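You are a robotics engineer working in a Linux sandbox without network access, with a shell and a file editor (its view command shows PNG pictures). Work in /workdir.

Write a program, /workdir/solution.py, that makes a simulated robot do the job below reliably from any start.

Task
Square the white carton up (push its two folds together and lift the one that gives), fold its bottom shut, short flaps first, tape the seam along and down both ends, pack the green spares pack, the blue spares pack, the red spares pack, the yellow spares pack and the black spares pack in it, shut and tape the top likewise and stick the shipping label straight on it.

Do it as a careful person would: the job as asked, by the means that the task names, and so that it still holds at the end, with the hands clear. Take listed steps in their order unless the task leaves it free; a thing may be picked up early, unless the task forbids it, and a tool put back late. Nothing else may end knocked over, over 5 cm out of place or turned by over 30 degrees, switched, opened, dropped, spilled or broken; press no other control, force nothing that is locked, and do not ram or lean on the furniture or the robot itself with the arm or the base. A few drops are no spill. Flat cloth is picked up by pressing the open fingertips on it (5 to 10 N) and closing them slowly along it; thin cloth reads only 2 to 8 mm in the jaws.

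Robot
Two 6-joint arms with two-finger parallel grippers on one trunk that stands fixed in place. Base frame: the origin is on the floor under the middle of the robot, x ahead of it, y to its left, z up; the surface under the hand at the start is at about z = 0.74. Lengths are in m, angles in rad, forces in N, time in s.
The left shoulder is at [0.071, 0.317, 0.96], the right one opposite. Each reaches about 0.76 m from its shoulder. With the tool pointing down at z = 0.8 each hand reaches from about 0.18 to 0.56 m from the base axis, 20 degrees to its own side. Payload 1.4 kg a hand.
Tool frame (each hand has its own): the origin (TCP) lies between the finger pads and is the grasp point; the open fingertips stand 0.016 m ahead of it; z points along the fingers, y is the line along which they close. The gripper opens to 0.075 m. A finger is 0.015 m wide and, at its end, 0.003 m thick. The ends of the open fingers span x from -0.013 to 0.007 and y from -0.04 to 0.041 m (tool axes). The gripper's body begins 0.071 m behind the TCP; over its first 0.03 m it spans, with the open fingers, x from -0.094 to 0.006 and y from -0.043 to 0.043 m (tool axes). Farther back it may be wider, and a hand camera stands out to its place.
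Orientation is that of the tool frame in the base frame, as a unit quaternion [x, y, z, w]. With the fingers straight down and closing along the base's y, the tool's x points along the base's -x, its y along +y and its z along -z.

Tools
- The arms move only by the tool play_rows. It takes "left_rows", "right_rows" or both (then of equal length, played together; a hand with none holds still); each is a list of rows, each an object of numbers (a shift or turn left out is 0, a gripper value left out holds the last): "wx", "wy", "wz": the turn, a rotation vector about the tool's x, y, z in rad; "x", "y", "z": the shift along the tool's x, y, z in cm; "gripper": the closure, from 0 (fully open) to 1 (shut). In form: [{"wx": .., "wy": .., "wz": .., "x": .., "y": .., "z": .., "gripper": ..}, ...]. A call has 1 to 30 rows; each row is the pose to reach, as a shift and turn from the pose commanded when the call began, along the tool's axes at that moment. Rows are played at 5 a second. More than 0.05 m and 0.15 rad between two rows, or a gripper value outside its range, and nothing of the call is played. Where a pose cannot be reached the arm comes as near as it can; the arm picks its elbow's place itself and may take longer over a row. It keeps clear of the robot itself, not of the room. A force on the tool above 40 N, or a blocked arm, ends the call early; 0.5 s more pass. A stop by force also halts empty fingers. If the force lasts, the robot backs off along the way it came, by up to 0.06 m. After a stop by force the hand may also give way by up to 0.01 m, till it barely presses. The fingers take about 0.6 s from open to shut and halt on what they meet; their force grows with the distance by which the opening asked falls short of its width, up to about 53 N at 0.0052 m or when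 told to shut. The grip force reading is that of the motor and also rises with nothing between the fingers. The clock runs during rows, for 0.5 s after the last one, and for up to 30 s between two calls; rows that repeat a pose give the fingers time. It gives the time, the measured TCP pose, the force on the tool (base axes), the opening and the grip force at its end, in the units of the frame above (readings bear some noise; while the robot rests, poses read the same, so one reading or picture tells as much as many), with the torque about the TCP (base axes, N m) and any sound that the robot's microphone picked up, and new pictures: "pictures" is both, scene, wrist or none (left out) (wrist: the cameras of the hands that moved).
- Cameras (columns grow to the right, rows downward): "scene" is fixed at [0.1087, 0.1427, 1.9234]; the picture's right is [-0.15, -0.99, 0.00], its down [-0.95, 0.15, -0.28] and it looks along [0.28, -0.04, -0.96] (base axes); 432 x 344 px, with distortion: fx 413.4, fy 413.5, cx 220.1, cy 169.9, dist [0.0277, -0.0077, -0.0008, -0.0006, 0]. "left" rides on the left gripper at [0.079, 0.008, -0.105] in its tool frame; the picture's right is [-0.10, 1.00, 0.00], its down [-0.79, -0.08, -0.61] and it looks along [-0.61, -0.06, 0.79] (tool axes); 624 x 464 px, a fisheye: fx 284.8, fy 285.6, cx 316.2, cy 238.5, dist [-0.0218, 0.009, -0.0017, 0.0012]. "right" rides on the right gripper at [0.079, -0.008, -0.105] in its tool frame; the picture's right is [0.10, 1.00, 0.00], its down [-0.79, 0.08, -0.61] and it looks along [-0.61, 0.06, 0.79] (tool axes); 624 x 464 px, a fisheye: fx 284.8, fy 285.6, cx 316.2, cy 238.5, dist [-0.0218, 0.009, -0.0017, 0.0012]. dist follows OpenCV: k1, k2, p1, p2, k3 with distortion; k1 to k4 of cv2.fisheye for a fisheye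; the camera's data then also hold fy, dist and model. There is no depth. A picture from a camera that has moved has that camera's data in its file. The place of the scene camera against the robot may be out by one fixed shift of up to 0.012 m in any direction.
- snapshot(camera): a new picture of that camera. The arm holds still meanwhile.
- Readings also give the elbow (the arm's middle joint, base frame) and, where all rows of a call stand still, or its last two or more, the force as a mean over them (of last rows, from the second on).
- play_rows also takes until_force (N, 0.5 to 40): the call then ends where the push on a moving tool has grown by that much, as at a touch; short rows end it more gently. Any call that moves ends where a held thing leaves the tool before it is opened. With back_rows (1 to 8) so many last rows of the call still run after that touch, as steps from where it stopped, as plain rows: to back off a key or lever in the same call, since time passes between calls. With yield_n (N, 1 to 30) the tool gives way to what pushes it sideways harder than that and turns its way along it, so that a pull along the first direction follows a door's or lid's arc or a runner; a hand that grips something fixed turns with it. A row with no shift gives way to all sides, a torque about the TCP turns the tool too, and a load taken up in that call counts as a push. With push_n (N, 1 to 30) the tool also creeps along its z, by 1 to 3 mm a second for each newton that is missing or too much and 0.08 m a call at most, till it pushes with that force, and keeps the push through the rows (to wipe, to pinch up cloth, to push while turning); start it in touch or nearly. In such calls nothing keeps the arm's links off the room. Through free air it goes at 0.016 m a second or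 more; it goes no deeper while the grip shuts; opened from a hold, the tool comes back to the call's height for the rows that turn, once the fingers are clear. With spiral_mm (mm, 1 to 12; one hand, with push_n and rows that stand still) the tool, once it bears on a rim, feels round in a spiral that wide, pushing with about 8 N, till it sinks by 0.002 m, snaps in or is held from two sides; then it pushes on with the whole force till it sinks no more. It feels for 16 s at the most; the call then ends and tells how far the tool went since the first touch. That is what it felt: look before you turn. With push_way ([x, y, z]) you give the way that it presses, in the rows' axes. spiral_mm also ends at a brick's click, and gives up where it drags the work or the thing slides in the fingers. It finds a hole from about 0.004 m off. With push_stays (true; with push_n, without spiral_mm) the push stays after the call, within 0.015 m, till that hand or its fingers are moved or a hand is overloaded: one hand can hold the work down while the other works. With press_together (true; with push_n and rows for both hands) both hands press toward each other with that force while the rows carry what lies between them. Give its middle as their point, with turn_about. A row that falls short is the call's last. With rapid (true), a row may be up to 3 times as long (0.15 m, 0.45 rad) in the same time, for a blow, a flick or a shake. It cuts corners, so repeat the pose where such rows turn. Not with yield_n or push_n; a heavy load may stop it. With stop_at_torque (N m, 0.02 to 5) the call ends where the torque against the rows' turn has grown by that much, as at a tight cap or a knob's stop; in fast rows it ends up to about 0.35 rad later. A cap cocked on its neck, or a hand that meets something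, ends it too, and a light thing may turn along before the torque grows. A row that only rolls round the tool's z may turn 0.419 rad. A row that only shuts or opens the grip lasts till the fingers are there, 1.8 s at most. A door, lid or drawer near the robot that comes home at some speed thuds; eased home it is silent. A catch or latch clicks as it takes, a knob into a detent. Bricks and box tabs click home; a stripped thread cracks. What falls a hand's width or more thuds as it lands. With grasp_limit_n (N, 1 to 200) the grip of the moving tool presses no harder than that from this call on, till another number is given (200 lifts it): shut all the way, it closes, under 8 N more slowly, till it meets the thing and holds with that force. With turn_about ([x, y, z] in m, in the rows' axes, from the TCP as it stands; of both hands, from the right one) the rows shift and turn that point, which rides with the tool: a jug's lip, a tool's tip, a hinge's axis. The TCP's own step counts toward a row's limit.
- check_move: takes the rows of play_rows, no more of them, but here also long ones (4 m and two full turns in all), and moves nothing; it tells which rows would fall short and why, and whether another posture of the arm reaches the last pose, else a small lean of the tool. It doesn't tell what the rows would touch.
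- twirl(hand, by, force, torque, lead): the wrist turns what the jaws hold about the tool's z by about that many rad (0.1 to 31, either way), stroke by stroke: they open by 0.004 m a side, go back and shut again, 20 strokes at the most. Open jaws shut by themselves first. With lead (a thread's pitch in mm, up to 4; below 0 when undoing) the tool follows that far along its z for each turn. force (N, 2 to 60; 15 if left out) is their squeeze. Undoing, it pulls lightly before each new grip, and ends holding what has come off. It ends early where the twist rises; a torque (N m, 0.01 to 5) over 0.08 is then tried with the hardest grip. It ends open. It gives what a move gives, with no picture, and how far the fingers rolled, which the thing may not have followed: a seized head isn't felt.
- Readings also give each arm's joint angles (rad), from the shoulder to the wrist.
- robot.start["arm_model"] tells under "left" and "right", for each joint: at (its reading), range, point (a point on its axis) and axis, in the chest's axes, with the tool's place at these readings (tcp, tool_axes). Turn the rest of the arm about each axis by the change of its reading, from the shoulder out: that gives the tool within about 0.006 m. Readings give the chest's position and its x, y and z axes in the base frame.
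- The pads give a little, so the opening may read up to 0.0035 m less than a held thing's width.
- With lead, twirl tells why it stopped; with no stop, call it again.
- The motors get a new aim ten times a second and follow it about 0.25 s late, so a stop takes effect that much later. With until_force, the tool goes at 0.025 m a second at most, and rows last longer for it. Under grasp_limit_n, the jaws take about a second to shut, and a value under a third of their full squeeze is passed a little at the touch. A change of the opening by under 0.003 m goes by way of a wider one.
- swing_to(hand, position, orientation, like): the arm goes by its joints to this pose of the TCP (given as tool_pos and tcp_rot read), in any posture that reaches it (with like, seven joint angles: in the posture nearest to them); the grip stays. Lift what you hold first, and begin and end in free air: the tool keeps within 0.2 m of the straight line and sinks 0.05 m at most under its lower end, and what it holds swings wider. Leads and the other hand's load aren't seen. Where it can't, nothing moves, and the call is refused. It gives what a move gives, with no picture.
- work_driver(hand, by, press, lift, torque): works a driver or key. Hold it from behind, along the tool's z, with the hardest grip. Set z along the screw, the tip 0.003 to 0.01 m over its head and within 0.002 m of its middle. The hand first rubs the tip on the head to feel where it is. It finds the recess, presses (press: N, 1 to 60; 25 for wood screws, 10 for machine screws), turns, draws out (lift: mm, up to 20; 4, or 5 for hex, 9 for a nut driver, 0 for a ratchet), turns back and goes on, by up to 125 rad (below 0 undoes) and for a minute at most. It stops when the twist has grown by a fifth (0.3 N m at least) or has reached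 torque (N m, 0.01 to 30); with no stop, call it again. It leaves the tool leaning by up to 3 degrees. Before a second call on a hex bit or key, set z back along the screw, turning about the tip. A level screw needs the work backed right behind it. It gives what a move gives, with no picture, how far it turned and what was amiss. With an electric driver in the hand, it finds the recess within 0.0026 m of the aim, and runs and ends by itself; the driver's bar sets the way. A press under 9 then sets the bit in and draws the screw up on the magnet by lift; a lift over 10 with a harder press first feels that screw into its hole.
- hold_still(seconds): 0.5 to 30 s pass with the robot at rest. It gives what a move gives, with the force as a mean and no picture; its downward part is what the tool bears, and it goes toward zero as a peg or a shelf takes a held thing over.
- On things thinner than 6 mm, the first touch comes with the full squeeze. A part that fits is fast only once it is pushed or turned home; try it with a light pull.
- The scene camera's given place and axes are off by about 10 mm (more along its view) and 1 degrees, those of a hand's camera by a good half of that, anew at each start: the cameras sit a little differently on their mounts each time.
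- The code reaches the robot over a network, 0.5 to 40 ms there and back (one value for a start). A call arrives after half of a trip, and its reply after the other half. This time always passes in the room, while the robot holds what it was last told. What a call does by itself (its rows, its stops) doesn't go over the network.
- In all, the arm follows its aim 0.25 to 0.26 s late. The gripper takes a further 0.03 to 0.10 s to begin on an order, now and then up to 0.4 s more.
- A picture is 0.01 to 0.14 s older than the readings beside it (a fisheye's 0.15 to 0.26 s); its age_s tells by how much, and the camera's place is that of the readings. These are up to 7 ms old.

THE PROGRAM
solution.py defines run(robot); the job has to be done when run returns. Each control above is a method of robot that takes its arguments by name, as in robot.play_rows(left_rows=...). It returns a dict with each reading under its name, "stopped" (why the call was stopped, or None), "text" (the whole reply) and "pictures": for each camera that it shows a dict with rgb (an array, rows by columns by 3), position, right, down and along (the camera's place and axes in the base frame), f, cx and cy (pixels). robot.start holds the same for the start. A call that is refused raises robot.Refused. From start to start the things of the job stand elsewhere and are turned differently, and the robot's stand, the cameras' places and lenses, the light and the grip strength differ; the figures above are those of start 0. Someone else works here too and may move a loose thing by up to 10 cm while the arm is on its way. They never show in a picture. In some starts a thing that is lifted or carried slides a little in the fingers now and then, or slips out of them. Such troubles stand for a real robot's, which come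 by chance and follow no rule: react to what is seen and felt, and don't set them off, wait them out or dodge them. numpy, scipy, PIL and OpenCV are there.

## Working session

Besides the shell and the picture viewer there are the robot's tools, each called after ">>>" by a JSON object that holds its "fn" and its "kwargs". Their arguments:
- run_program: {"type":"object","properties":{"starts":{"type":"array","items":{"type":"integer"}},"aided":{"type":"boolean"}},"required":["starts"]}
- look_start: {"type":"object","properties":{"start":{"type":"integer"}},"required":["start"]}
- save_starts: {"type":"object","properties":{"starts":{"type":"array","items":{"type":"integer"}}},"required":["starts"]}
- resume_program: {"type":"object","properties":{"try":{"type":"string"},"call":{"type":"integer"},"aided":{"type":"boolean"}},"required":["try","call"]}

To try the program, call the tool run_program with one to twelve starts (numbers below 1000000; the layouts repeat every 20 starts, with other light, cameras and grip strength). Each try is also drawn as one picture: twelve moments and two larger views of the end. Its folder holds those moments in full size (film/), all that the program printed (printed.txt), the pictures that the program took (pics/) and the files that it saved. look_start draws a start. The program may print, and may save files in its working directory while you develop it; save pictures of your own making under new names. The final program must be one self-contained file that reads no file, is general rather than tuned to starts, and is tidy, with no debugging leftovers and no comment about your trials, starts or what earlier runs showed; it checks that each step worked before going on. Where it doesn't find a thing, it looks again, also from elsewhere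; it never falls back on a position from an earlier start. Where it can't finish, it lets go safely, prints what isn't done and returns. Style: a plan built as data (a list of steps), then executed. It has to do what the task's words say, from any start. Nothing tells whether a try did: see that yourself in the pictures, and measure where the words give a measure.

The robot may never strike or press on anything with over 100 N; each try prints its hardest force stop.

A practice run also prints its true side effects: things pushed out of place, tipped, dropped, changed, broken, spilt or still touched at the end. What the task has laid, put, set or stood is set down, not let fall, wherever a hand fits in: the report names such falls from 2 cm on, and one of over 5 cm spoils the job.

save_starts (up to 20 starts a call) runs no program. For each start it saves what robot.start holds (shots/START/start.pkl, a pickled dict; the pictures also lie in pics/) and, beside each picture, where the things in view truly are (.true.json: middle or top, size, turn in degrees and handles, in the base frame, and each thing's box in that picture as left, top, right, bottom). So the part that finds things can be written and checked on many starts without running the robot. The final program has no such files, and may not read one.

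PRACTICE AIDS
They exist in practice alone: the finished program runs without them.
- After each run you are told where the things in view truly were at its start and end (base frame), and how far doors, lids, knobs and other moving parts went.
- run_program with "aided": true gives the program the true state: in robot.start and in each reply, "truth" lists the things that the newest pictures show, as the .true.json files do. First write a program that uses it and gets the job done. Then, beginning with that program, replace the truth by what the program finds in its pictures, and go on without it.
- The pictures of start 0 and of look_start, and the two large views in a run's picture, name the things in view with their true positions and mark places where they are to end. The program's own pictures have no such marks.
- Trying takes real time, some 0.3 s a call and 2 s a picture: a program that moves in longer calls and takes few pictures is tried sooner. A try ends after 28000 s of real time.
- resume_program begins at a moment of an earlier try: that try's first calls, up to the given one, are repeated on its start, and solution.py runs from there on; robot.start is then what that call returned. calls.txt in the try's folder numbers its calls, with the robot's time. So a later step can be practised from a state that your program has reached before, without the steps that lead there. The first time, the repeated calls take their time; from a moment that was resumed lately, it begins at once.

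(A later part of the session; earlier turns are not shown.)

```bash
cd /workdir; cat src/b_rig.py src/e_world.py src/f_plan.py
```

```text
from a_base import *

STIFFNESS = np.array([250.0, 250.0, 250.0, 12.0, 12.0, 10.0])
STICTION = rad([0.08, 0.2, 0.2, 0.45, 0.55, 0.45])
NOTHING = np.zeros((0, 4))
JAWS = 0.075


def opening(closure):
    return JAWS * (1 - closure)


def closure_for(width):
    return float(np.clip(1 - width / JAWS, 0, 1))


class Trouble(Exception):
    """A step did not come out as it should."""


class Goal:
    """A tool pose, given by where a point of the tool is to be, with the push it gives there and the closure."""

    def __init__(self, spot, R, point=(0, 0, 0), push=(0, 0, 0), grip=None):
        self.spot, self.R, self.grip = np.array(spot, float), R, grip
        self.point, self.push = np.array(point, float), np.array(push, float)
        self.p = self.spot - R @ self.point

    def but(self, shift=(0, 0, 0), **changes):
        return Goal(**{"spot": self.spot + shift, "R": self.R, "point": self.point, "push": self.push, **changes})

    def toward(self, other, share):
        mix = lambda a, b: a + share * (b - a)
        return Goal(mix(self.p + self.R @ other.point, other.spot), self.R @ turned(share * rotvec(self.R.T @ other.R)),
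                    other.point, mix(self.push, other.push), other.grip)


class Arm:
    """One arm: how its readings are off, what it carries and what it was last told."""

    def __init__(self, hand, reply):
        self.hand, self.side = hand, SIDE[hand]
        self.errors = np.zeros(15)
        self.load, self.burden = None, NOTHING
        self.drag = np.zeros(6)
        self.read(reply)
        self.told = None
        self.aim = self.q
        self.goal = Goal(*self.pose())
        camera, (p, R) = reply["pictures"][hand], self.reading
        self.eye = R.T @ (camera["position"] - p), R.T @ axes(camera["along"], camera["right"])

    def read(self, reply):
        self.reading = np.array(reply[self.hand + "_tool_pos"]), Rot.from_quat(reply[self.hand + "_tcp_rot"]).as_matrix()
        self.q = joints_for(self.hand, *self.reading)[0]
        self.width = reply[self.hand + "_gripper_width"]

    def pose(self, q=None, errors=None):
        """Where the tool truly is at these motor angles."""
        errors = self.errors if errors is None else errors
        P, R = arm_points(self.hand, (self.q if q is None else q) + errors[:6])
        return P[4] + errors[6:9], R

    def camera(self, q, errors=None):
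        errors = self.errors if errors is None else errors
        p, R = self.pose(q, errors)
        return p + R @ (self.eye[0] + errors[9:12]), R @ self.eye[1] @ turned(errors[12:])

    def where(self, point=TIP):
        p, R = self.pose()
        return p + R @ point

    def motors(self, goal):
        """Motor angles for a goal, and their least margin to a limit."""
        q, spare = joints_for(self.hand, goal.p - self.errors[6:9], goal.R)
        q = q - self.errors[:6]
        return q, min(np.min(q - Q_LOW), np.min(Q_HIGH - q), spare)

    def margin(self, goal):
        return self.motors(goal)[1]

    def strain(self, q, goal):
        """How far the joints give under the load and a goal's push."""
        torque = joint_torques(self.hand, q + self.errors[:6], goal.point, goal.push)
        if self.load:
            torque = torque + joint_torques(self.hand, q + self.errors[:6], self.load[1], UP * self.load[0])
        return torque / STIFFNESS

    def order(self, goal):
        """The pose to ask for, so that the soft joints come to rest at the goal."""
        q, margin = self.motors(goal)
        if margin < -0.06:
            raise Trouble(f"the {self.hand} hand does not reach {goal.spot.round(3)}")
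        self.drag = np.clip(self.drag + 3 * (q - self.aim), -STICTION, STICTION)
        self.aim = q
        P, R = arm_points(self.hand, np.clip(q + self.strain(q, goal) + self.drag, Q_LOW - 0.01, Q_HIGH + 0.01))
        return P[4], R


def subdivided(start, steps):
    """These steps (a pose for each arm), with more in between where one is too long for a row."""
    rows = []
    for before, now in zip([start] + steps, steps):
        n = int(1 + max(max(np.linalg.norm(now[arm].p - before[arm].p) / 0.049, np.linalg.norm(rotvec(before[arm].R.T @ now[arm].R)) / 0.147) for arm in now))
        rows += [{arm: before[arm].toward(now[arm], (i + 1) / n) for arm in now} for i in range(n)]
    return rows


class Rig:
    """Both arms, moved by goals in the base frame."""

    def __init__(self, robot):
        self.robot, self.last, self.settled = robot, robot.start, True
        self.left, self.right = self.arms = [Arm(hand, robot.start) for hand in SIDE]

    def other(self, arm):
        return self.right if arm is self.left else self.left

    def note(self, reply):
        self.last, self.settled = reply, False
        for arm in self.arms:
            arm.read(reply)

    def regain(self, arm, *poses):
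        """Rows start from the pose last commanded: where that is not known, command one of these outright, or else the present one."""
        arm.told = arm.reading
        for p, R in (*poses, (arm.reading[0] + UP * 0.002, arm.reading[1])):
            with suppress(self.robot.Refused):
                self.note(self.robot.swing_to(hand=arm.hand, position=p.tolist(), orientation=Rot.from_matrix(R).as_quat().tolist()))
                self.check_stop()
                arm.told = p, R
                return

    def check_stop(self):
        why = self.last["stopped"] or "".join(re.findall(r"the arm would meet [^;]*", self.last["text"])[:1])
        if why:
            for arm in self.arms:
                arm.told, arm.aim, arm.goal = None, arm.q, Goal(*arm.pose())
            raise Trouble("the move was stopped: " + why)

    def between(self, arm, a, b, share, by_joints):
        goal = a.toward(b, share)
        if by_joints and share < 1:
            qa, qb = arm.motors(a)[0], arm.motors(b)[0]
            p, R = arm.pose(qa + share * (qb - qa))
            goal = Goal(p + R @ goal.point, R, goal.point, goal.push, goal.grip)
        return goal

    def move(self, goals, speed=0.15, spin=0.65, by_joints=False, rest=0, **options):
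        """Take each arm through its goals, all arms in step."""
        goals = {arm: [arm.goal] + (g if isinstance(g, list) else [g]) for arm, g in goals.items()}
        paths = {arm: [] for arm in goals}
        for k in range(1, max(map(len, goals.values()))):
            legs = {arm: (g[min(k - 1, len(g) - 1)], g[min(k, len(g) - 1)]) for arm, g in goals.items()}
            seconds = 0.2
            for arm, leg in legs.items():
                probe = [self.between(arm, *leg, share, by_joints) for share in np.linspace(0, 1, 7 if by_joints else 2)]
                for a, b in zip(probe, probe[1:]):
                    seconds = max(seconds, (len(probe) - 1) * max(np.linalg.norm(b.p - a.p) / speed, np.linalg.norm(rotvec(a.R.T @ b.R)) / spin))
            n = int(np.ceil(5 * seconds - 1e-6))
            for arm, leg in legs.items():
                paths[arm] += [self.between(arm, *leg, (i + 1) / n, by_joints) for i in range(n)]
        self.play({arm: path + path[-1:] * rest for arm, path in paths.items()}, **options)

    def play(self, paths, **options):
        """Play goals as rows. Card that merely slides out from between the fingers does not end the move."""
        for arm in paths:
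            if arm.told is None:
                self.regain(arm)
        steps = [{arm: Goal(*arm.order(goal), grip=goal.grip) for arm, goal in zip(paths, goals)} for goals in zip(*paths.values())]
        steps = subdivided({arm: Goal(*arm.told) for arm in paths}, steps)
        while steps:
            rows = {arm.hand + "_rows": [] for arm in paths}
            count = 0
            for step in steps[:30]:
                turns = {arm: rotvec(arm.told[1].T @ step[arm].R) for arm in paths}
                if max(map(np.linalg.norm, turns.values())) > 2.6:
                    break
                count += 1
                for arm, goal in step.items():
                    values = [*(100 * arm.told[1].T @ (goal.p - arm.told[0])), *turns[arm]] + [goal.grip] * (goal.grip is not None)
                    rows[arm.hand + "_rows"].append(dict(zip(("x", "y", "z", "wx", "wy", "wz", "gripper"), map(float, values))))
            self.note(self.robot.play_rows(**rows, **options))
            slip = re.search(r"row (\d+) \((\w+) hand\): the held thing left", self.last["stopped"] or "")
            if slip and not getattr(self, slip[2]).load:
                count, astray = max(int(slip[1]), 1), [arm for arm in self.arms if arm.told]
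            else:
                self.check_stop()
                astray = [arm for arm in paths if f"{arm.hand} hand out of reach" in self.last["text"]]
            for arm, goal in steps[count - 1].items():
                arm.told = goal.p, goal.R
            for arm in astray:
                self.regain(arm, arm.told)
            steps = subdivided({arm: Goal(*arm.told) for arm in paths}, steps[count:])
        for arm, path in paths.items():
            arm.goal = path[-1].but()

    def wait(self, seconds):
        self.note(self.robot.hold_still(seconds=seconds))
        self.settled = True

    def settle(self):
        if not self.settled:
            self.wait(0.5)

    def grip(self, closure, *arms, **options):
        self.play({arm: [arm.goal.but(grip=closure)] for arm in arms}, **options)
from b_body import *

HALF_WIDTH, HALF_LENGTH, HALF_DEPTH, FLAP, SKIN = 0.087, 0.122, 0.0505, 0.085, 0.002
HALF_TUBE = HALF_DEPTH + FLAP
SHORT_HINGE = -0.0035
LEFT_FOLD, RIGHT_FOLD = 0.1178, -0.286
PACKS = {"green": (0.09, 0.052, 0.04), "blue": (0.085, 0.05, 0.032), "red": (0.075, 0.045, 0.026),
         "yellow": (0.062, 0.04, 0.03), "black": (0.06, 0.036, 0.024)}
LABEL = (0.114, 0.076, 0.0)
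FEEDER_TOP = 0.075
ROLL, ROLLER = np.array([0.13, 0.027, 0.029]), np.array([0.232, -0.03, 0.029])
TABLE_SIZE = np.array([0.7, 1.2])


def block(size, middle=(0, 0, 0)):
    """The eight corners of a box."""
    return (np.indices((2, 2, 2)).reshape(3, -1).T - 0.5) * size + middle


def resting(size, x=0.0, y=0.0):
    return block(size, (x, y, size[2] / 2))


def corners_of(box, margin=0.0):
    return Frame(box[:, 3], box[:, :3])(block(2 * (box[:, 4] + margin)))


def drum(middle, radius, heights, count=20):
    return np.array([middle + rz(a) @ [radius, 0, z] for a in np.arange(count) * 2 * np.pi / count for z in heights])


def grid(xs, ys, z=0.0):
    return np.stack(np.broadcast_arrays(np.asarray(xs)[:, None], ys, z), -1)


def patch(half_x, half_y, x=0.0, y=0.0, rim=1.0):
    """Points that fill a rectangle, or a band this wide along the inside of its rim."""
    points = grid(*(np.linspace(-half, half, 1 + int(half / 0.001)) for half in (half_x, half_y))).reshape(-1, 3)
    return points[(np.abs(points[:, :2]) > [half_x - rim, half_y - rim]).any(1)] + [x, y, 0]


def ring(inner, outer, middle):
    points = patch(outer, outer)
    return points[np.abs(2 * np.linalg.norm(points, axis=1) - inner - outer) <= outer - inner] + middle * [1, 1, 0]


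class Thing:
    """Something that stands on the table.

    solids are the corners of the boxes that it fills; outlines are (corners, look inside, look outside) of convex parts
    whose edges show in pictures; pattern is (look, height, points) for what shows from above, at one of its yaws (degrees).
    A thing that gets carried has a width in the jaws, and a weight that acts at its middle.
    """

    def __init__(self, solids, outlines=(), pattern=(), yaws=(), width=0.0, weight=0.0, frame=None):
        self.solids, self.outlines, self.pattern, self.yaws = solids, outlines, pattern, yaws
        self.width, self.weight, self.frame = width, weight, frame

    @property
    def centre(self):
        return np.vstack(self.solids).mean(0)

    def boxes(self):
        return [self.frame.box(np.ptp(part, axis=0), (part.max(0) + part.min(0)) / 2) for part in self.solids]

    def balls(self):
        """Balls, in its own axes, that outline it."""
        balls = []
        for part in self.solids:
            radius = np.clip(np.ptp(part, axis=0).min() / 2, 0.002, 0.016)
            steps = [np.linspace(a + radius, b - radius, 1 + int((b - a) / 0.033)) for a, b in zip(part.min(0), part.max(0))]
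            balls += [[*middle, radius] for middle in product(*steps)]
        return np.array(balls)

    def moved(self, frame):
        return Thing(self.solids, self.outlines, frame=frame)


def make_pack(colour):
    length, width, height = PACKS[colour]
    shape = resting(PACKS[colour])
    return Thing([shape], [(shape, "not table", "table")],
                 [(colour, height, patch(length / 2, width / 2, rim=0.005)), ("pale", height, patch(length / 2 - 0.008, width / 2 - 0.008)),
                  ("table", height / 2, patch(length / 2 + 0.025, width / 2 + 0.025, rim=0.012))], range(0, 180, 8), width, 0.7)


def make_gun():
    """The tape gun lying on its side, x along the handle from the handle's middle."""
    handle = block((0.124, 0.023, 0.032), (0, 0, ROLL[2]))
    roll = [block(size, ROLL) for size in ((0.106, 0.06, 0.056), (0.06, 0.106, 0.056))]
    return Thing([handle, *roll, block((0.07, 0.036, 0.056), ROLLER + [-0.021, 0.004, 0])],
                 [(handle, "red", "not red"), (drum(ROLL, 0.053, (-0.024, 0.024)), "tape", "table")],
                 [("red", 0.045, patch(0.055, 0.008)), ("tape", 0.054, ring(0.039, 0.05, ROLL)), ("red", 0.055, ring(0, 0.033, ROLL))],
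                 range(0, 360, 8), 0.023, 3.8)


def make_feeder():
    """The label feeder, x along the offered label from that label's middle and away from its free end."""
    label = block(LABEL, (0, 0, FEEDER_TOP))
    return Thing([resting((0.118, 0.12, FEEDER_TOP), 0.027), label], [(label, "card", "not card")],
                 [("pale", FEEDER_TOP, patch(0.055, 0.036, rim=0.006)), ("black", FEEDER_TOP, patch(0.008, 0.05, 0.07)),
                  ("black", FEEDER_TOP, np.r_[patch(0.04, 0.006, 0.02, 0.048), patch(0.04, 0.006, 0.02, -0.048)]),
                  ("pale", FEEDER_TOP, patch(0.008, 0.034, -0.046))], range(-72, 73, 6))


def make_sheet():
    """The instruction sheet that leans back on its stand, from the middle of its foot."""
    steps = [resting((0.2 - 0.025 * k, 0.43, 0.045 * (k + 1)), 0.1 + 0.0125 * k) for k in range(6)]
    face = np.array([[0.15 * k, y, 0.003 + 0.255 * k] for y in (-0.21, 0.21) for k in (0, 1)])
    return Thing(steps, [(face, "card", "table")],
                 [("card", 0, patch(0.008, 0.2, 0.012)), ("table", 0, patch(0.008, 0.2, -0.012))]
                 + [("table", 0, patch(0.01, 0.02, 0, y)) for y in (-0.24, 0.24)], range(-21, 22, 3))


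def make_table():
    """The table from its near right corner, with the wall that may stand at its right end."""
    return Thing([block((2.0, 0.2, 2.0), (0.3, -0.1, 0))], [],
                 [("table", 0, patch(0.012, 0.4, 0.014, 0.4)), ("not table", 0, patch(0.012, 0.4, -0.014, 0.4)),
                  ("table", 0, patch(0.25, 0.012, 0.25, 0.014)), ("not table", 0, patch(0.25, 0.012, 0.25, -0.014))], range(-4, 5, 2))


UNSEEN = Thing([resting((1.0, 2.0, 0.08), 0.6), resting((0.5, 2.0, 0.3), 0.8), block((2.0, 0.2, 2.0), (0.5, -0.57, 0))], frame=standing(0, 0, 0))
FLAP_WAYS = {"far": X, "near": -X, "left": Y, "right": -Y}
FLAT_SECTION = [(LEFT_FOLD, 0), (LEFT_FOLD, 0.0078), (-0.05, 0.0137), (RIGHT_FOLD, 0.0137), (RIGHT_FOLD, 0.006), (-0.12, 0)]
SECTION = [(a * (HALF_WIDTH + notch), b * (HALF_LENGTH - notch)) for a, b, notch in product((1, -1), (1, -1), (SKIN, -SKIN))]


class Carton(Thing):
    """The carton; its frame lies on the table under its body's middle, y along its long side.

    Its stance is flat, tube (lying, both ends open), on flaps (bottom up), on side (bottom shut) or upright; slant is
    the angle between its walls; flaps holds the angles, in degrees, of the flaps that are uppermost.
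    """

    def __init__(self, frame, stance="flat", slant=90, shut=0):
        self.frame, self.stance, self.slant = frame, stance, 2 if stance == "flat" else slant
        self.flaps = dict.fromkeys(FLAP_WAYS, shut) if stance in ("on flaps", "upright") else {}
        self.hollow = False

    def but(self, **changes):
        other = deepcopy(self)
        vars(other).update(changes)
        return other

    @property
    def solids(self):
        if self.stance == "flat":
            return [np.array([[x, y, z] for x in (-HALF_TUBE, HALF_TUBE) for y, z in FLAT_SECTION])]
        if self.stance in ("tube", "on side"):
            ends = -HALF_TUBE, HALF_TUBE if self.stance == "tube" else HALF_DEPTH + SKIN
            wall = rx(rad(90 - self.slant))[:, 2]
            return [np.array([[x, y, 0] + wall * (z + HALF_WIDTH + SKIN) for x in ends for z, y in SECTION])]
        return [np.array([self.skew[:, 0] * x + [0, y, z] for x, y in SECTION for z in (0, self.top.p[2] - TABLE + SKIN)])]

    @property
    def skew(self):
        """How the end walls of the standing carton are turned out of square."""
        return rz(rad(self.slant - 90))

    @property
    def outlines(self):
        looks = ("card", "not card") if self.stance == "flat" else ("wall", "table")
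        return [(np.vstack(self.solids + [self.frame.local(flap) for flap in self.raised()]), *looks)]

    @property
    def middle(self):
        return self.frame.then(UP * {"on flaps": HALF_TUBE + 0.0005, "upright": HALF_DEPTH + SKIN}.get(self.stance, HALF_WIDTH + SKIN))

    @property
    def top(self):
        """A frame between the hinges of the upper long flaps."""
        return self.middle.then(UP * HALF_DEPTH)

    def flap_boxes(self):
        boxes = []
        for name, angle in self.flaps.items():
            way = FLAP_WAYS[name]
            out, half = (HALF_WIDTH, HALF_LENGTH) if way[0] else (HALF_LENGTH, HALF_WIDTH)
            place, facing = (self.skew @ way * out, way) if way[0] else (way * out + UP * SHORT_HINGE, self.skew @ way)
            hinge = self.top.then(place, axes(UP, facing) @ ry(-rad(angle)))
            boxes.append(hinge.box((2 * SKIN, 2 * half - 0.01, FLAP), UP * FLAP / 2))
        return boxes

    def raised(self):
        """The corners of the flaps that stand straight up."""
        return [corners_of(box) for box, angle in zip(self.flap_boxes(), self.flaps.values()) if angle == 0]

    def boxes(self):
        if not self.hollow:
            return super().boxes() + self.flap_boxes()
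        height = self.top.p[2] - TABLE + FLAP
        return [self.frame.box(np.where(way, 0.02, [0.2, 0.27, height]), way * [HALF_WIDTH + 0.008, HALF_LENGTH + 0.008, 0] + UP * height / 2)
                for way in FLAP_WAYS.values()]


FLAT_MIDDLE = (LEFT_FOLD + RIGHT_FOLD) / 2
FLAT_PATTERN = [("card", 0.01, patch(0.133, 0.2, rim=0.04)), ("not card", 0.0, patch(0.16, 0.227, rim=0.022))]
from b_rig import *
from e_world import *
from scipy.sparse.csgraph import dijkstra

LEVER = np.array([0.45, 0.45, 0.35, 0.25, 0.2, 0.12])
ROOMY, TIGHT = 0.025, -0.008
FINGERS, PALM_END = slice(12, 32), 44


class Planner:
    """Finds poses and ways that are within reach and clear of the robot and of the things on the table."""

    def __init__(self, rig, things):
        self.rig, self.things = rig, things
        self.dice = np.random.default_rng(0)

    def outline(self, arm, q, width=None, burden=None):
        """Balls that outline an arm as the robot itself reckons it, followed by those of its hand and load as they truly are."""
        tool = np.r_[hand_balls(arm.width if width is None else width), arm.burden if burden is None else burden]
        return np.r_[arm_balls(arm.hand, q), Frame(*arm.pose(q)).balls(tool)]

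    def posed(self, arm, goal=None, **shape):
        goal = goal or arm.goal
        q = arm.motors(goal)[0]
        return np.r_[arm_balls(arm.hand, q + arm.strain(q, goal)), self.outline(arm, q, **shape)[FINGERS.start:]]

    def gauge(self, arm, touch=(), things=None, partner=None, **shape):
        """A function that gives the arm's least gap at given motor angles; fingers and load may touch the named things."""
        things = self.things if things is None else things
        hard = np.array(TRUNK + [box for name, thing in things.items() if name not in touch for box in thing.boxes()])
        soft = np.array([box for name in touch if name in things for box in things[name].boxes()])
        if partner is None:
            partner = self.posed(self.rig.other(arm))

        def gap(q):
            balls = self.outline(arm, q, **shape)
            body = np.delete(balls[:PALM_END], FINGERS, 0)[2:]
            above = balls[:, 2] - balls[:, 3] - TABLE
            least = min(box_gaps(balls[2:], hard).min(), above.min() + (ROOMY if touch else 0), above[FINGERS.stop:PALM_END].min(),
                        ball_gaps(balls[FINGERS.start:], balls[:7]).min() + 0.01)
            if len(soft):
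                least = min(least, box_gaps(body, soft).min())
            return min(least, ball_gaps(balls, partner).min()) if len(partner) else least
        return gap

    def rate(self, arm, goals, gap, beat=-1.0):
        """The least room, in metres, that these goals leave to joint limits and obstacles."""
        least, angles = ROOMY, []
        for goal in goals:
            q, margin = arm.motors(goal)
            least = min(least, 0.15 * margin)
            if least <= beat:
                return least
            angles.append(q)
        for q in angles:
            least = min(least, gap(q))
            if least <= beat:
                break
        return least

    def best(self, arm, options, goals_for, beat=-1.0, enough=ROOMY, **scene):
        """The room left by the option whose goals leave the most, and that option; earlier ones are preferred."""
        gap, choice = self.gauge(arm, **scene), None
        for option in options:
            room = self.rate(arm, goals_for(*option), gap, beat + 0.001)
            if room > beat + 0.001:
                beat, choice = room, option
                if room >= enough - 0.001:
                    break
        return beat, choice

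    def choose(self, arm, what, options, goals_for, **scene):
        room, choice = self.best(arm, options, goals_for, TIGHT, **scene)
        if choice is None:
            raise Trouble(f"the {arm.hand} hand has no room to {what}")
        return choice

    def over_table(self, arm, q):
        """How far a carried thing is inside the part of the table on which it would stay if it fell."""
        if not arm.load:
            return ROOMY
        spot = self.things["table"].frame.local(Frame(*arm.pose(q))(arm.load[1]))
        return np.min(TABLE_SIZE / 2 - np.abs(spot[:2] - TABLE_SIZE / 2)) - 0.06

    def route(self, arm, goal, **scene):
        """Goals that take the arm by its joints to a goal, round whatever is in the way."""
        clear = self.gauge(arm, width=max(arm.width, opening(goal.grip)) if goal.grip is not None else None, **scene)
        gap = lambda q: np.array([clear(q), self.over_table(arm, q)])
        ends = np.array([arm.motors(arm.goal)[0], arm.motors(goal)[0]])
        slack = np.array([gap(q) for q in ends])

        def free(q):
            wanted = slack + 4 * (room - 0.005) * np.linalg.norm((ends - q) * LEVER, axis=1, keepdims=True)
            return np.all(gap(q) > np.minimum(room, wanted.min(0)) - [0.004, 0.004 + 3 * (ROOMY - room)])

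        def passable(a, b):
            steps = np.linspace(a, b, 3 + int(np.linalg.norm((b - a) * LEVER) / 0.02))[1:-1]
            return all(map(free, steps[self.dice.permutation(len(steps))]))

        nodes, verdicts = list(ends), {}
        for count, room in ((0, ROOMY), (40, ROOMY), (80, ROOMY), (80, 0.018), (120, 0.012), (160, 0.008)):
            verdicts = {leg: True for leg in verdicts if verdicts[leg]}
            for scatter in self.dice.choice([0, 0.03, 0.03], count):
                end = (arm.goal, goal)[self.dice.integers(2)]
                shift = UP * self.dice.uniform(0, 0.2) - end.R[:, 2] * self.dice.uniform(0, 3 * scatter) + self.dice.normal(0, scatter, 3)
                q = arm.motors(end.but(shift))[0]
                q = q + self.dice.integers(2) * (self.dice.random(6) * (ends[self.dice.integers(2)] - q) + self.dice.normal(0, count / 300, 6))
                q = np.clip(q, Q_LOW + 0.08, Q_HIGH - 0.08)
                if free(q) and np.allclose(arm.motors(Goal(*arm.pose(q)))[0], q):
                    nodes.append(q)
            cost = np.linalg.norm((np.array(nodes)[:, None] - nodes) * LEVER, axis=2) + 0.02
            while True:
                for (i, j), verdict in verdicts.items():
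                    cost[i, j] = cost[j, i] = cost[i, j] * verdict
                before = dijkstra(cost, indices=1, return_predecessors=True)[1]
                if before[0] < 0:
                    break
                path = [0]
                while path[-1] != 1:
                    leg = tuple(sorted((path[-1], before[path[-1]])))
                    if leg not in verdicts:
                        verdicts[leg] = passable(nodes[leg[0]], nodes[leg[1]])
                    if not verdicts[leg]:
                        break
                    path.append(before[path[-1]])
                else:
                    return [Goal(*arm.pose(nodes[k])) for k in path[1:-1]] + [goal]
        raise Trouble(f"the {arm.hand} hand finds no clear way to {goal.spot.round(3)}")

    def go(self, goals, rest=0, speed=0.22, **scene):
        """Take the arms to their goals through free air: together if that is clear, else one after the other."""
        pace = dict(speed=speed, spin=0.72, by_joints=True, rest=rest)
        if len(goals) == 2:
            ways = {arm: self.route(arm, goal, partner=(), **scene) for arm, goal in goals.items()}
            legs = max(map(len, ways.values()))
            tracks = []
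            for arm, way in ways.items():
                angles = [arm.motors(goal)[0] for goal in [arm.goal] + way + way[-1:] * (legs - len(way))]
                tracks.append([self.outline(arm, q) for a, b in zip(angles, angles[1:]) for q in np.linspace(a, b, 16)])
            gaps = [ball_gaps(*pair).min() for pair in zip(*tracks)]
            if min(gaps) > min(ROOMY, gaps[0], gaps[-1]) - 0.002:
                return self.rig.move(ways, **pace)
            if ball_gaps(tracks[0][-1], tracks[1][0]).min() < ball_gaps(tracks[0][0], tracks[1][-1]).min():
                goals = dict(reversed(goals.items()))
        for arm, goal in goals.items():
            self.rig.move({arm: self.route(arm, goal, **scene)}, **pace)

    def viewpoint(self, arm, target, distance, slope, swing, roll=0):
        """The goal that has the hand's camera look at a target, which shows a little above the fingers."""
        x, y = (target - arm_base(arm.hand))[:2]
        sight = rz(np.arctan2(y, x) - arm.side * rad(swing)) @ ry(rad(slope)) @ axes(X, -Y) @ rz(arm.side * rad(roll))
        return Goal(target - sight[:, 2] * distance, sight @ rx(-0.25) @ arm.eye[1].T, arm.eye[0])

    def varied_views(self, arm, target, count):
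        """Clear viewpoints that differ as much as may be in the joints, in an order that is short to travel."""
        gap = self.gauge(arm)
        goals = [self.viewpoint(arm, target, *option) for option in product((0.34, 0.42), (42, 55, 70), (-30, 0, 30, 60), (-80, -40, 0, 40, 80))]
        goals = [goal for goal in goals if self.rate(arm, [goal], gap, 0.02) > 0.02]
        angles = np.array([arm.motors(goal)[0] for goal in [arm.goal] + goals]) * [1, 1, 1, 1, 1.3, 0.8]
        apart = np.linalg.norm(angles[:, None] - angles, axis=2)
        chosen, tour = [0], [0]
        while len(chosen) <= count:
            chosen.append(np.argmax(apart[chosen].min(0)))
        while len(tour) < len(set(chosen)):
            tour.append(min(set(chosen) - set(tour), key=apart[tour[-1]].__getitem__))
        return [goals[k - 1] for k in tour[1:]]


def at_rest(arm):
    return Goal([0.27, 0.33 * arm.side, 0.99], rz(-arm.side * 0.8) @ DOWN)
```

```bash
cd /workdir; cat src/i_layout.py src/j_job.py src/k_table.py
```

```text
from h_poses import *


class Knack:
    """A piece of hand work on the carton: keys(arm, carton, *style) gives its telling goals in one of its styles.

    raised names the flaps that stand up meanwhile, and beside(carton) gives the goals of the tape gun meanwhile. The first
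    style that leaves enough room is used.
    """

    def __init__(self, hand, what, keys, styles=((),), width=0.0, raised=(), burden=NOTHING, beside=lambda carton: [],
                 touch=("carton",), enough=ROOMY):
        self.hand, self.what, self.keys, self.styles, self.raised, self.beside = hand, what, keys, list(styles), raised, beside
        self.shape, self.touch, self.enough = dict(width=width, burden=burden), touch, enough


def clamp_knacks(slope):
    keys = lambda arm, carton: [clamping(arm, carton.middle, slope, out) for out in (0, 0.03)]
    return [Knack(hand, "clamp the carton", keys, width=0.06) for hand in SIDE]


def pinch_knack(flap, styles, **more):
    keys = lambda arm, carton, *style: [pinching(arm, carton.top, flap, style, *key) for key in ((0, 0), (65, 0), (81, 0), (81, 0.05), (0, 0.07))]
    return Knack("left", f"pinch the {flap} flap", keys, styles, 0.01, **more)


def tape_knack(stance):
    """Running the tape gun, with an allowance for the way the carton creeps while its flaps are folded."""
    def keys(arm, carton):
        crept = Carton(carton.frame.then(Y * 0.012), stance)
        return taping(crept, TAPE_DOWN[2:4] + TAPE_EASE + TAPE_CUT) + taping(carton, TAPE_START + TAPE_UP[3::5] + TAPE_ON)

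    return Knack("right", "run the tape gun", keys, width=0.022, burden=TAPING_GRASPS[stance].inverse().balls(make_gun().balls()))


def stow_knack(colour):
    return Knack("left", f"stow the {colour} pack", lambda arm, carton, grasp: stowing(carton, colour, grasp)[::-1], zip(pack_grasps(colour)),
                 PACKS[colour][1] + 0.008, tuple(FLAP_WAYS))


def label_knack(feeder):
    def keys(arm, carton, tilt, *hold):
        return (label_pinching(offered_label(feeder), tilt, *hold)[:2] + label_holding(offered_label(feeder), LABEL_PEEL, tilt, *hold)
                + label_holding(label_place(carton.top), [LABEL_LAY[0], LABEL_LAY[-1], (-0.04, 0.012)], LABEL_TILT, *hold))

    styles = [(tilt, slew, camera) for tilt in (25, 35, 45, 55) for slew in sorted(range(-75, 16, 15), key=abs) for camera in (1, -1) if camera * slew >= -45]
    return Knack("right", "handle the label", keys, styles, 0.02, touch=("carton", "feeder"), enough=0.012)


DAB_STYLES = sorted(product((0, 15, 30), (0, 20, -20, 35, -35), (0, -90, 90)), key=lambda style: np.abs(style) @ [1, 1, 0.3])
FOLD_STYLES = [(0, 0), (10, 0), (-10, 0), (0, 12), (20, 0), (-20, 0), (10, 12), (0, 24), (10, 24), (-30, 0), (20, 32)]
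BACK = Knack("left", "back the carton", lambda arm, carton, *style: [backing(carton.frame, *key, style) for key in ((0, 0.01, 0.05), (0, 0.01, 0), (65, 0, 0))],
             FOLD_STYLES)
PRY = Knack("right", "pry the carton", lambda arm, carton, *style: [prying(carton.frame, *key, style) for key in ((2, 0.015, 0.05), (2, 0.015, 0), (75, 0, 0))],
            FOLD_STYLES)
LIFT_FOLD = Knack("right", "lift the fold", lambda arm, carton, *style: [bending(carton.frame, *key, style) for key in ((20, 0.03, 0.03), (20, 0, 0), (65, 0, 0))],
                  FOLD_STYLES, 0.045)
SQUARE = [Knack("left", "back the carton", lambda arm, carton: [backing(carton.frame, 95, out, out) for out in (0, 0.04)]),
          Knack("right", "bend the carton", lambda arm, carton: [bending(carton.frame, 65, 0.06, 0.04), bending(carton.frame, 129)], width=0.02)]
HOIST = [Knack(hand, "lift the carton", lambda arm, carton: [hoisting(arm, carton, up) for up in (0, 0.055)], width=0.05) for hand in SIDE]
FOLD = [Knack(hand, "fold a short flap", lambda arm, carton: [folding(arm, carton.top, *key) for key in ((0, 0.035), (60,), (124,))],
              raised=("far", "near")) for hand in SIDE]
SINK = Knack("right", "hold the short flaps", lambda arm, carton: [sinking(carton.top, up) for up in (0, 0.07)], width=JAWS)
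PINCH = {"far": pinch_knack("far", [(55, 1), (50, 1)], raised=["near"], enough=0.01),
         "near": pinch_knack("near", product((80, 90, 70, 100), (-1, 1)))}
CREASE = Knack("right", "crease the flaps", lambda arm, carton: [creasing(arm, carton.top, flap, 85, off) for flap in PINCH for off in (0, 0.065)])
STRADDLE = Knack("left", "hold the seam", lambda arm, carton: [straddling(arm, carton.top, up) for up in (0, 0.06)], width=JAWS)
TAPE = {stance: tape_knack(stance) for stance in TAPING_GRASPS}
ANCHOR = Knack("left", "hold the carton down", lambda arm, carton, spot, style: [dabbing(arm, carton.top(spot), style, up) for up in (-0.014, 0.03)],
               product([(x, y, SKIN) for x in (-0.06, -0.03) for y in (0.02, -0.01, 0.05, -0.04)], product((25, 32, 18, 39), (0, 10, 20, -10), (0, -50, -100))),
               beside=lambda carton: taping(carton, TAPE_ON[-1:] + TAPE_DOWN[::2]))
PRESS = Knack("left", "press the label", lambda arm, carton: [label_pressing(arm, carton.top, along, 0.03) for along in (0.045, -0.045)], width=0.045)
SEAL = [PINCH["near"], PINCH["far"], STRADDLE, CREASE, SINK, *FOLD, ANCHOR]
STOW = {colour: stow_knack(colour) for colour in PACKS}

# Where the carton is worked on: its stance there, the work, and the places (x, y, yaw) to choose from.
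STATIONS = {
    "square": ("tube", SQUARE + clamp_knacks(TURN_FROM), ((0.42, 0.4, 0.44, 0.38), (0.04, 0, 0.08), (0,))),
    "turn": ("on flaps", clamp_knacks(TURN_TO) + HOIST, ((0.42, 0.4, 0.44), (0, 0.04), (0,))),
    "bottom": ("on flaps", [TAPE["on flaps"]] + SEAL + clamp_knacks(TURN_FROM) + HOIST, ((0.45, 0.43, 0.47, 0.41), (-0.06, -0.08, -0.04, -0.1, -0.02), (4, 0, 10))),
    "pack": ("upright", clamp_knacks(TURN_TO) + HOIST + list(STOW.values()), ((0.42, 0.4, 0.44), (0.04, 0, 0.08), (0,))),
    "top": ("upright", [TAPE["upright"]] + SEAL + clamp_knacks(SLIDING) + HOIST, ((0.47, 0.45, 0.49, 0.43), (-0.08, -0.06, -0.1, -0.04, -0.01), (4, 0, 10, -6))),
    "label": ("upright", clamp_knacks(SLIDING) + [PRESS], ((0.42, 0.39, 0.45, 0.36, 0.48), (0, 0.04, 0.08, 0.12, 0.16), (0,))),
}


class Layout:
    """Chooses where and in what style the work is done, and keeps the room for it free."""

    def __init__(self, planner):
        self.planner, self.rig, self.things = planner, planner.rig, planner.things
        self.stations, self.reserved = {}, NOTHING

    def fixtures(self):
        return {name: self.things[name] for name in ("table", "sheet", "feeder")}

    def try_knack(self, knack, carton, things, beat=-1.0):
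        """The room that a knack has at a carton, its best style, and balls that outline the arm at it."""
        arm, shut = getattr(self.rig, knack.hand), Carton(carton.frame, carton.stance, shut=90)
        shut.flaps.update(dict.fromkeys(knack.raised, 0))
        shut.hollow = len(knack.raised) == 4
        partner = np.vstack([NOTHING] + [self.planner.posed(self.rig.right, goal, **TAPE[carton.stance].shape) for goal in knack.beside(carton)])
        keys = lambda *style: knack.keys(arm, carton, *style)
        room, style = self.planner.best(arm, knack.styles, keys, beat, knack.enough, touch=knack.touch, things={**things, "carton": shut},
                                        partner=partner, **knack.shape)
        return room, style, [] if style is None else [self.planner.posed(arm, goal, **knack.shape) for goal in keys(*style)]

    def style(self, knack, carton=None):
        style = self.try_knack(knack, carton or self.things["carton"], self.things, TIGHT)[1]
        if style is None:
            raise Trouble(f"the {knack.hand} hand has no room to {knack.what}")
        return style

    def choose_station(self, name, gun, more_knacks=()):
        """Choose the place that leaves a station's work the most room; gives balls that outline that work."""
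        stance, knacks, choices = STATIONS[name]
        fixed, least, needed = self.fixtures(), 0.1 ** 2, None
        for x, y, yaw in product(*choices):
            carton = Carton(standing(x, y, rad(yaw)), stance)
            balls = [carton.frame.balls(carton.balls())]
            lack = min(box_gaps(balls[0], [box for thing in (*fixed.values(), *gun.values()) for box in thing.boxes()]).min() - ROOMY, 0) ** 2
            for knack in (*knacks, *more_knacks):
                if lack < least:
                    things = fixed if knack in (*TAPE.values(), *more_knacks) else {**fixed, **gun}
                    room, _, outlines = self.try_knack(knack, carton, things, knack.enough - np.sqrt(least - lack) - 0.001)
                    lack, balls = lack + max(knack.enough - room, 0) ** 2, balls + outlines * (knack not in TAPE.values())
            if lack < least:
                least, self.stations[name], needed = lack - 1e-5, carton, np.vstack(balls)
        if needed is None:
            raise Trouble("the table has no room for the work")
        return needed

    def choose_stations(self, **gun):
        """Choose all stations but the last, clear of the tape gun if that is to stay where it lies."""
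        flat = self.things["carton"]
        needed = [balls for knack in (BACK, PRY, LIFT_FOLD) for balls in self.try_knack(knack, flat, self.fixtures())[2]]
        before = flat.frame
        for name in list(STATIONS)[:-1]:
            needed.append(self.choose_station(name, gun))
            carton = self.stations[name]
            needed += [before.toward(carton.frame, share).balls(carton.balls()) for share in (0, 0.33, 0.67)]
            before = carton.frame
        needed = np.vstack(needed)
        self.reserved = needed[needed[:, 2] - needed[:, 3] < TABLE + 0.1]

    def spare(self, thing):
        """How far a thing is from the room that the work needs."""
        return box_gaps(self.reserved, thing.boxes()).min()

    def free_places(self, name, xs, ys, yaws, apart, spare):
        """Places on the table where a thing is clear of the others and of the work, the nearest first."""
        thing, table = self.things[name], self.things["table"].frame
        others, balls = [box for other in self.things if other != name for box in self.things[other].boxes()], thing.balls()
        for x, y, yaw in sorted(product(xs, ys, yaws), key=lambda place: np.hypot(*(thing.frame.p[:2] - place[:2]))):
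            frame = standing(x, y, rad(yaw))
            on_table = np.abs(table.local(frame(np.vstack(thing.solids[-3:])))[:, :2] - TABLE_SIZE / 2) < TABLE_SIZE / 2 - 0.02
            if on_table.all() and box_gaps(frame.balls(balls), others).min() > apart and self.spare(thing.moved(frame)) > spare:
                yield frame
from g_eyes import *
from i_layout import *

HOVER, LIFT = 0.075, 0.035


class Job:
    """What the steps work with: the arms, the eyes, what is known of the table, and picking and placing."""

    def __init__(self, robot):
        self.rig, self.things = Rig(robot), {}
        self.left, self.right = self.arms = self.rig.arms
        self.planner = Planner(self.rig, self.things)
        self.eyes, self.layout = Eyes(self.planner), Layout(self.planner)
        self.held, self.first_views, self.gun_home = {}, [], None
        self.retrying, self.overbend = False, 129

    @property
    def carton(self):
        return self.things["carton"]

    def move(self, goals, **pace):
        self.rig.move(goals, **pace)

    def go(self, goals, **scene):
        self.planner.go(goals, **scene)

    def rest(self, *arms):
        goals = {arm: at_rest(arm) for arm in arms if not np.allclose(arm.goal.p, at_rest(arm).p)}
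        if goals:
            self.go(goals)

    def reached(self, within, *arms):
        return all(np.linalg.norm(arm.where(arm.goal.point) - arm.goal.spot) < within for arm in arms)

    def check_reached(self, what, within, *arms):
        if not self.reached(within, *arms):
            raise Trouble(what)

    def check_down(self, what, within, arm):
        if (arm.where(arm.goal.point) - arm.goal.spot)[2] > within:
            raise Trouble(what)

    def check_grip(self, arm, name, width):
        if abs(arm.width + 0.001 - width) > 0.005:
            raise Trouble(f"the {name} is not in the {arm.hand} hand")

    def usable(self, arm, name, frame, grasps, room=0.008, **more):
        """The grasps in which the hand can take or leave a thing at a place, with any more things about."""
        thing = self.things[name]
        others = {other: self.things[other] for other in self.things if other != name}
        gap = self.planner.gauge(arm, [name], {**others, **more}, (), width=min(thing.width + 0.024, JAWS))
        return (grasp for grasp in grasps if self.planner.rate(arm, [holding(frame, grasp, up) for up in np.linspace(0, HOVER, 4)], gap, room) > room)

    def take(self, arm, name, grasp):
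        thing = self.things[name]
        self.go({arm: holding(thing.frame, grasp, HOVER, closure_for(thing.width + 0.024))})
        self.eyes.confirm(arm, name)
        self.move({arm: [holding(thing.frame, grasp, up) for up in (LIFT, 0)]}, speed=0.08)
        self.rig.grip(1, arm)
        self.check_grip(arm, name, thing.width)
        self.held[arm] = name, self.things.pop(name), grasp
        arm.load, arm.burden = (thing.weight, grasp.local(thing.centre)), grasp.inverse().balls(thing.balls())
        self.move({arm: holding(thing.frame, grasp, LIFT)}, speed=0.08)
        self.check_grip(arm, name, thing.width)

    def part_with(self, arm, frame):
        name, thing, _ = self.held.pop(arm)
        self.things[name], thing.frame = thing, frame
        arm.load, arm.burden = None, NOTHING

    def put(self, arm, frame=None):
        """Set down what the hand holds, at a place or where it was taken."""
        _, thing, grasp = self.held[arm]
        frame = frame or thing.frame
        self.go({arm: holding(frame, grasp, LIFT)}, speed=0.16)
        self.move({arm: holding(frame, grasp)}, speed=0.05)
        self.part_with(arm, frame)
        self.rig.grip(closure_for(thing.width + 0.024), arm)
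        self.move({arm: holding(frame, grasp, HOVER)}, speed=0.1)

    def carry(self, arm, name, places, grasps):
        """Carry a thing to the first of these places that can be reached with it; tells whether there is one."""
        grasps = list(self.usable(arm, name, self.things[name].frame, grasps))
        for frame in places if grasps else ():
            for grasp in self.usable(arm, name, frame, grasps):
                self.rest(self.rig.other(arm))
                self.take(arm, name, grasp)
                self.put(arm, frame)
                return True
        return False

    def let_go(self):
        """Back off whatever the hands touch, set down what they hold and go to rest."""
        for arm in self.arms:
            if arm in self.held and abs(arm.width - self.held[arm][1].width) > 0.006:
                grasp, (p, R) = self.held[arm][2], arm.pose()
                fallen = Frame(p, R @ grasp.R.T).then(-grasp.p)
                self.part_with(arm, standing(*fallen.p[:2], fallen.yaw))
            if arm not in self.held:
                arm.burden = NOTHING
            if arm not in self.held and self.planner.gauge(arm)(arm.q) < 0.01:
                self.move({arm: Goal(*arm.pose(), grip=closure_for(arm.width + 0.008))}, rest=2)
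                ways = [UP * 0.04 * up - arm.goal.R[:, 2] * 0.04 * back + Y * 0.04 * arm.side * out for up, back, out in product((1, 0), repeat=3)]
                way, = self.planner.best(arm, zip(ways), lambda way: [arm.goal.but(way)])[1]
                self.move({arm: arm.goal.but(way)}, speed=0.05)
        for arm in list(self.held):
            self.rest(self.rig.other(arm))
            self.put(arm)
        self.rest(*self.arms)
from j_job import *

# What is looked for at first: by which hand, and between which corners.
SOUGHT = {"sheet": ("left", (0.48, -0.3), (0.9, 0.45)), "feeder": ("right", (0.22, -0.68), (0.82, -0.05)),
          "gun": ("right", (0.12, -0.58), (0.6, 0)), **dict.fromkeys(PACKS, ("left", (0.12, -0.1), (0.85, 0.78))),
          "table": ("right", (0.08, -0.78), (0.38, -0.35))}


def calibrate(job):
    """Find the flat carton, and from many views of it how the arms and their cameras are off."""
    job.things["unseen"] = UNSEEN
    job.rest(*job.arms)
    for y, swing in ((0.05, 20), (0.15, 0), (-0.05, 40)):
        views = job.eyes.look(job.arms, np.array([0.42, y, TABLE]), 0.42, 55, swing)
        match, frame = max((search([view], FLAT_PATTERN, (0.17, -0.25), (0.62, 0.35), rad(range(-42, 43, 6))) for view in views), key=lambda found: found[0])
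        if match > 0.6:
            break
    else:
        raise Trouble("the flat carton is not to be seen")
    carton = Carton(frame.then(-Y * FLAT_MIDDLE))
    for arm in job.arms:
        job.rest(job.rig.other(arm))
        for goal in job.planner.varied_views(arm, frame(Y * 0.04 * arm.side), 7):
            job.go({arm: goal})
            views.append(job.eyes.view(arm))
    if job.eyes.calibrate(views, [carton], WIDE)[0] < 60 * len(views):
        raise Trouble("the views of the flat carton do not agree")
    job.things["carton"], job.first_views = carton, views


def survey(job):
    """Find everything else on the table, and refine the calibration on all of it."""
    makers = {"table": make_table, "sheet": make_sheet, "feeder": make_feeder, "gun": make_gun}
    views, found = list(job.first_views), {}
    for arm, (x, y) in product(job.arms[::-1], ((0.55, 0.3), (0.4, 0.45))):
        job.rest(job.rig.other(arm))
        views += job.eyes.look([arm], np.array([x, y * arm.side, TABLE]), 0.38, 65)
    for name, (hand, low, high) in SOUGHT.items():
        found[name] = make_pack(name) if name in PACKS else makers[name]()
        if name == "table":
            high = high[0], min(high[1], found["feeder"].frame.p[1] - 0.06, found["gun"].frame.p[1] - 0.12)
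        targets = list(product((0.7, 0.3), repeat=2))
        while not job.eyes.spot(found[name], views, low, high):
            if not targets:
                raise Trouble(f"the {name} is not to be seen")
            arm = getattr(job, hand)
            job.rest(job.rig.other(arm))
            views += job.eyes.look([arm], np.r_[low + np.subtract(high, low) * targets.pop(), TABLE], 0.38, 60)
    job.things.update(found)
    del job.things["unseen"]
    job.rest(job.left)
    views += job.eyes.find(job.right, "feeder")
    job.eyes.calibrate(views, [thing for thing in job.things.values() if thing.outlines], CLOSE)
    job.gun_home = job.things["gun"].frame
    job.layout.choose_stations()
    job.layout.choose_station("label", {"gun": job.things["gun"]}, [label_knack(job.things["feeder"])])


def ready_gun(job):
    """See that the tape gun lies aside, turned so that it can be taken up for taping."""
    arm, gun = job.right, job.things["gun"]
    cartons = [Carton(job.layout.stations[name].frame, STATIONS[name][0], shut=90) for name in ("bottom", "top")]
    handy = lambda frame, room: all(any(job.usable(arm, "gun", frame, [TAPING_GRASPS[carton.stance]], room, carton=carton)) for carton in cartons)
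    if (job.carton.stance != "flat" or job.layout.spare(gun) > 0) and handy(gun.frame, 0.005):
        return
    for apart, spare in ((0.035, 0.035), (0.025, 0.015), (0.025, 0), (0.02, -0.015), (0.01, 0), (0.01, -0.015), (0.005, -0.03)):
        places = job.layout.free_places("gun", np.arange(0.16, 0.62, 0.015), np.arange(-0.6, -0.1, 0.015), range(-150, 151, 10), apart, spare)
        if job.carry(arm, "gun", (frame for frame in places if handy(frame, 0.012)), CARRY_GRASPS):
            return
    raise Trouble("there is no place to lay the tape gun aside")


def stowing_grasps(job, colour, carton):
    """The grasps in which a pack goes to its berth, the roomiest first."""
    arm, knack, walls = job.left, STOW[colour], Carton(carton.frame, "upright")
    walls.hollow = True
    gap = job.planner.gauge(arm, ["carton"], {**job.layout.fixtures(), "carton": walls}, (), **knack.shape)
    rated = [(job.planner.rate(arm, knack.keys(arm, carton, grasp), gap, 0.005), grasp) for grasp, in knack.styles]
    return [grasp for room, grasp in sorted(rated, key=lambda pair: -min(pair[0], 0.012)) if room > 0.005]


def draw_near(job, colour):
    """Slide a pack that cannot be grasped where it lies toward the robot, under the fingertips."""
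    arm, pack = job.left, job.things[colour]
    job.eyes.find(arm, colour)
    others, balls = [box for name, thing in job.things.items() if name != colour for box in thing.boxes()], pack.balls()
    frame, homeward = pack.frame, unit((arm_base(arm.hand) - pack.frame.p) * [1, 1, 0])
    spot = frame(UP * PACKS[colour][2]) + homeward * (pack.width / 2 - 0.014)

    def worth(shift):
        gap = min(box_gaps(Frame(frame.p + shift * share, frame.R).balls(balls), others).min() for share in np.linspace(0.2, 1, 5))
        graspable = any(job.usable(arm, colour, Frame(frame.p + shift, frame.R), pack_grasps(colour, FAR_TILTS), 0.02))
        return min(gap, 0.015), graspable, shift @ homeward - np.linalg.norm(shift) * (1.5 if graspable else 0)

    shift = max((rz(rad(bearing)) @ homeward * length for bearing in range(-60, 61, 15) for length in (0.04, 0.07, 0.1, 0.14)), key=worth)
    style = job.planner.choose(arm, f"reach the {colour} pack", product(range(15, 41, 5), (0,), (0, 100, -100)),
                               lambda *style: [dabbing(arm, spot + shift * k, style, up) for k in (0, 1) for up in (0, 0.03)], touch=[colour], width=0.015)
    start, end = (dabbing(arm, spot + shift * k, style, 0, 6) for k in (0, 1))
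    pull = start.push + 3 * unit(shift)
    job.go({arm: dabbing(arm, spot, style, 0.03, grip=1 if style[2] else 0.8)})
    job.move({arm: [dabbing(arm, spot, style), start, start.but(push=pull), end.but(push=pull), end,
                    dabbing(arm, spot + shift, style), dabbing(arm, spot + shift, style, 0.03)]}, speed=0.05)
    pack.frame = Frame(frame.p + shift, frame.R)
    job.eyes.find(arm, colour)


def pack_places(job, colour, grasps, spare, carton):
    """Free places from which a pack can be taken in one of these grasps while the carton stands open."""
    places = job.layout.free_places(colour, np.arange(0.18, 0.66, 0.025), np.arange(0.1, 0.76, 0.025), range(0, 180, 30), 0.03, spare)
    return (frame for frame in places if any(job.usable(job.left, colour, frame, grasps, 0.018, open_carton=carton)))


def make_room(job):
    """Bring each pack to where it is out of the way, and can be grasped or drawn near past the open carton."""
    job.layout.choose_stations(gun=job.things["gun"])
    arm, carton = job.left, job.layout.stations["pack"]

    def lies_well(colour, spare):
        pack = job.things[colour]
        return job.layout.spare(pack) > spare / 2 and (carton.frame.local(pack.frame.p)[1] > HALF_LENGTH + 0.04 or any(
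            job.usable(arm, colour, pack.frame, pack_grasps(colour, FAR_TILTS), max(spare / 2, 0.008), open_carton=carton)))

    for spare in (0.022, 0.022, 0.022, 0.012, 0.004, -0.01, -0.04):
        amiss = [colour for colour in PACKS if not lies_well(colour, spare)]
        if not amiss:
            return
        for colour in sorted(amiss, key=lambda colour: np.linalg.norm(job.things[colour].frame.p - arm_base(arm.hand))):
            grasps = pack_grasps(colour, FAR_TILTS)
            if not any(job.usable(arm, colour, job.things[colour].frame, grasps)):
                draw_near(job, colour)
            if not lies_well(colour, spare):
                wishes = stowing_grasps(job, colour, carton)[:4], grasps[:8]
                job.carry(arm, colour, chain(*(pack_places(job, colour, wish, max(spare, 0), carton) for wish in wishes)), grasps)
    raise Trouble("the packs cannot be got out of the way")


def bring_to_hand(job, colour):
    """Gives a grasp in which a pack can be taken and stowed, once it or the packs round it have been moved as needed."""
    arm, pack, grasps = job.left, job.things[colour], stowing_grasps(job, colour, job.carton)
    apart = lambda frame: np.linalg.norm(frame.p - pack.frame.p)
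    for hemmed_in in (False, False, True, False, True, False, True, False):
        for grasp in job.usable(arm, colour, pack.frame, grasps):
            return grasp
        if job.carry(arm, colour, pack_places(job, colour, grasps[:4], -1, job.carton), pack_grasps(colour, FAR_TILTS)):
            continue
        for other in sorted(set(PACKS) & set(job.things) - {colour}, key=lambda other: apart(job.things[other].frame)) if hemmed_in else ():
            places = pack_places(job, other, pack_grasps(other)[:2], -1, job.carton)
            if job.carry(arm, other, (frame for frame in places if apart(frame) > 0.18), pack_grasps(other, FAR_TILTS)):
                break
        else:
            draw_near(job, colour)
    raise Trouble(f"the {colour} pack cannot be taken up for packing")


def stow(job, colour):
    """Set a pack down in the open carton."""
    arm, pack = job.left, job.things[colour]
    job.rest(job.right)
    grasp = bring_to_hand(job, colour)
    job.take(arm, colour, grasp)
    job.eyes.find_carton([job.right])
    job.rest(job.right)
    above, *down = stowing(job.carton, colour, grasp)
    job.go({arm: above}, speed=0.16)
    job.move({arm: down}, speed=0.07)
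    job.check_grip(arm, colour, pack.width)
    job.check_down(f"the {colour} pack does not go down to its berth", 0.012, arm)
    job.part_with(arm, pack.frame)
    del job.things[colour]
    job.move({arm: arm.goal.but(grip=closure_for(pack.width + 0.008))}, rest=3)
    job.move({arm: above}, speed=0.1)


def return_gun(job):
    """Lay the tape gun back where it was found."""
    gun = job.things["gun"]
    at_home = lambda: np.linalg.norm(gun.frame([-ROLL, ROLL]) - job.gun_home([-ROLL, ROLL]), axis=1).max() < 0.025
    if not at_home() and job.carry(job.right, "gun", [job.gun_home], CARRY_GRASPS):
        job.eyes.confirm(job.right, "gun")
    if not at_home():
        raise Trouble("the tape gun is not back at its place")
```

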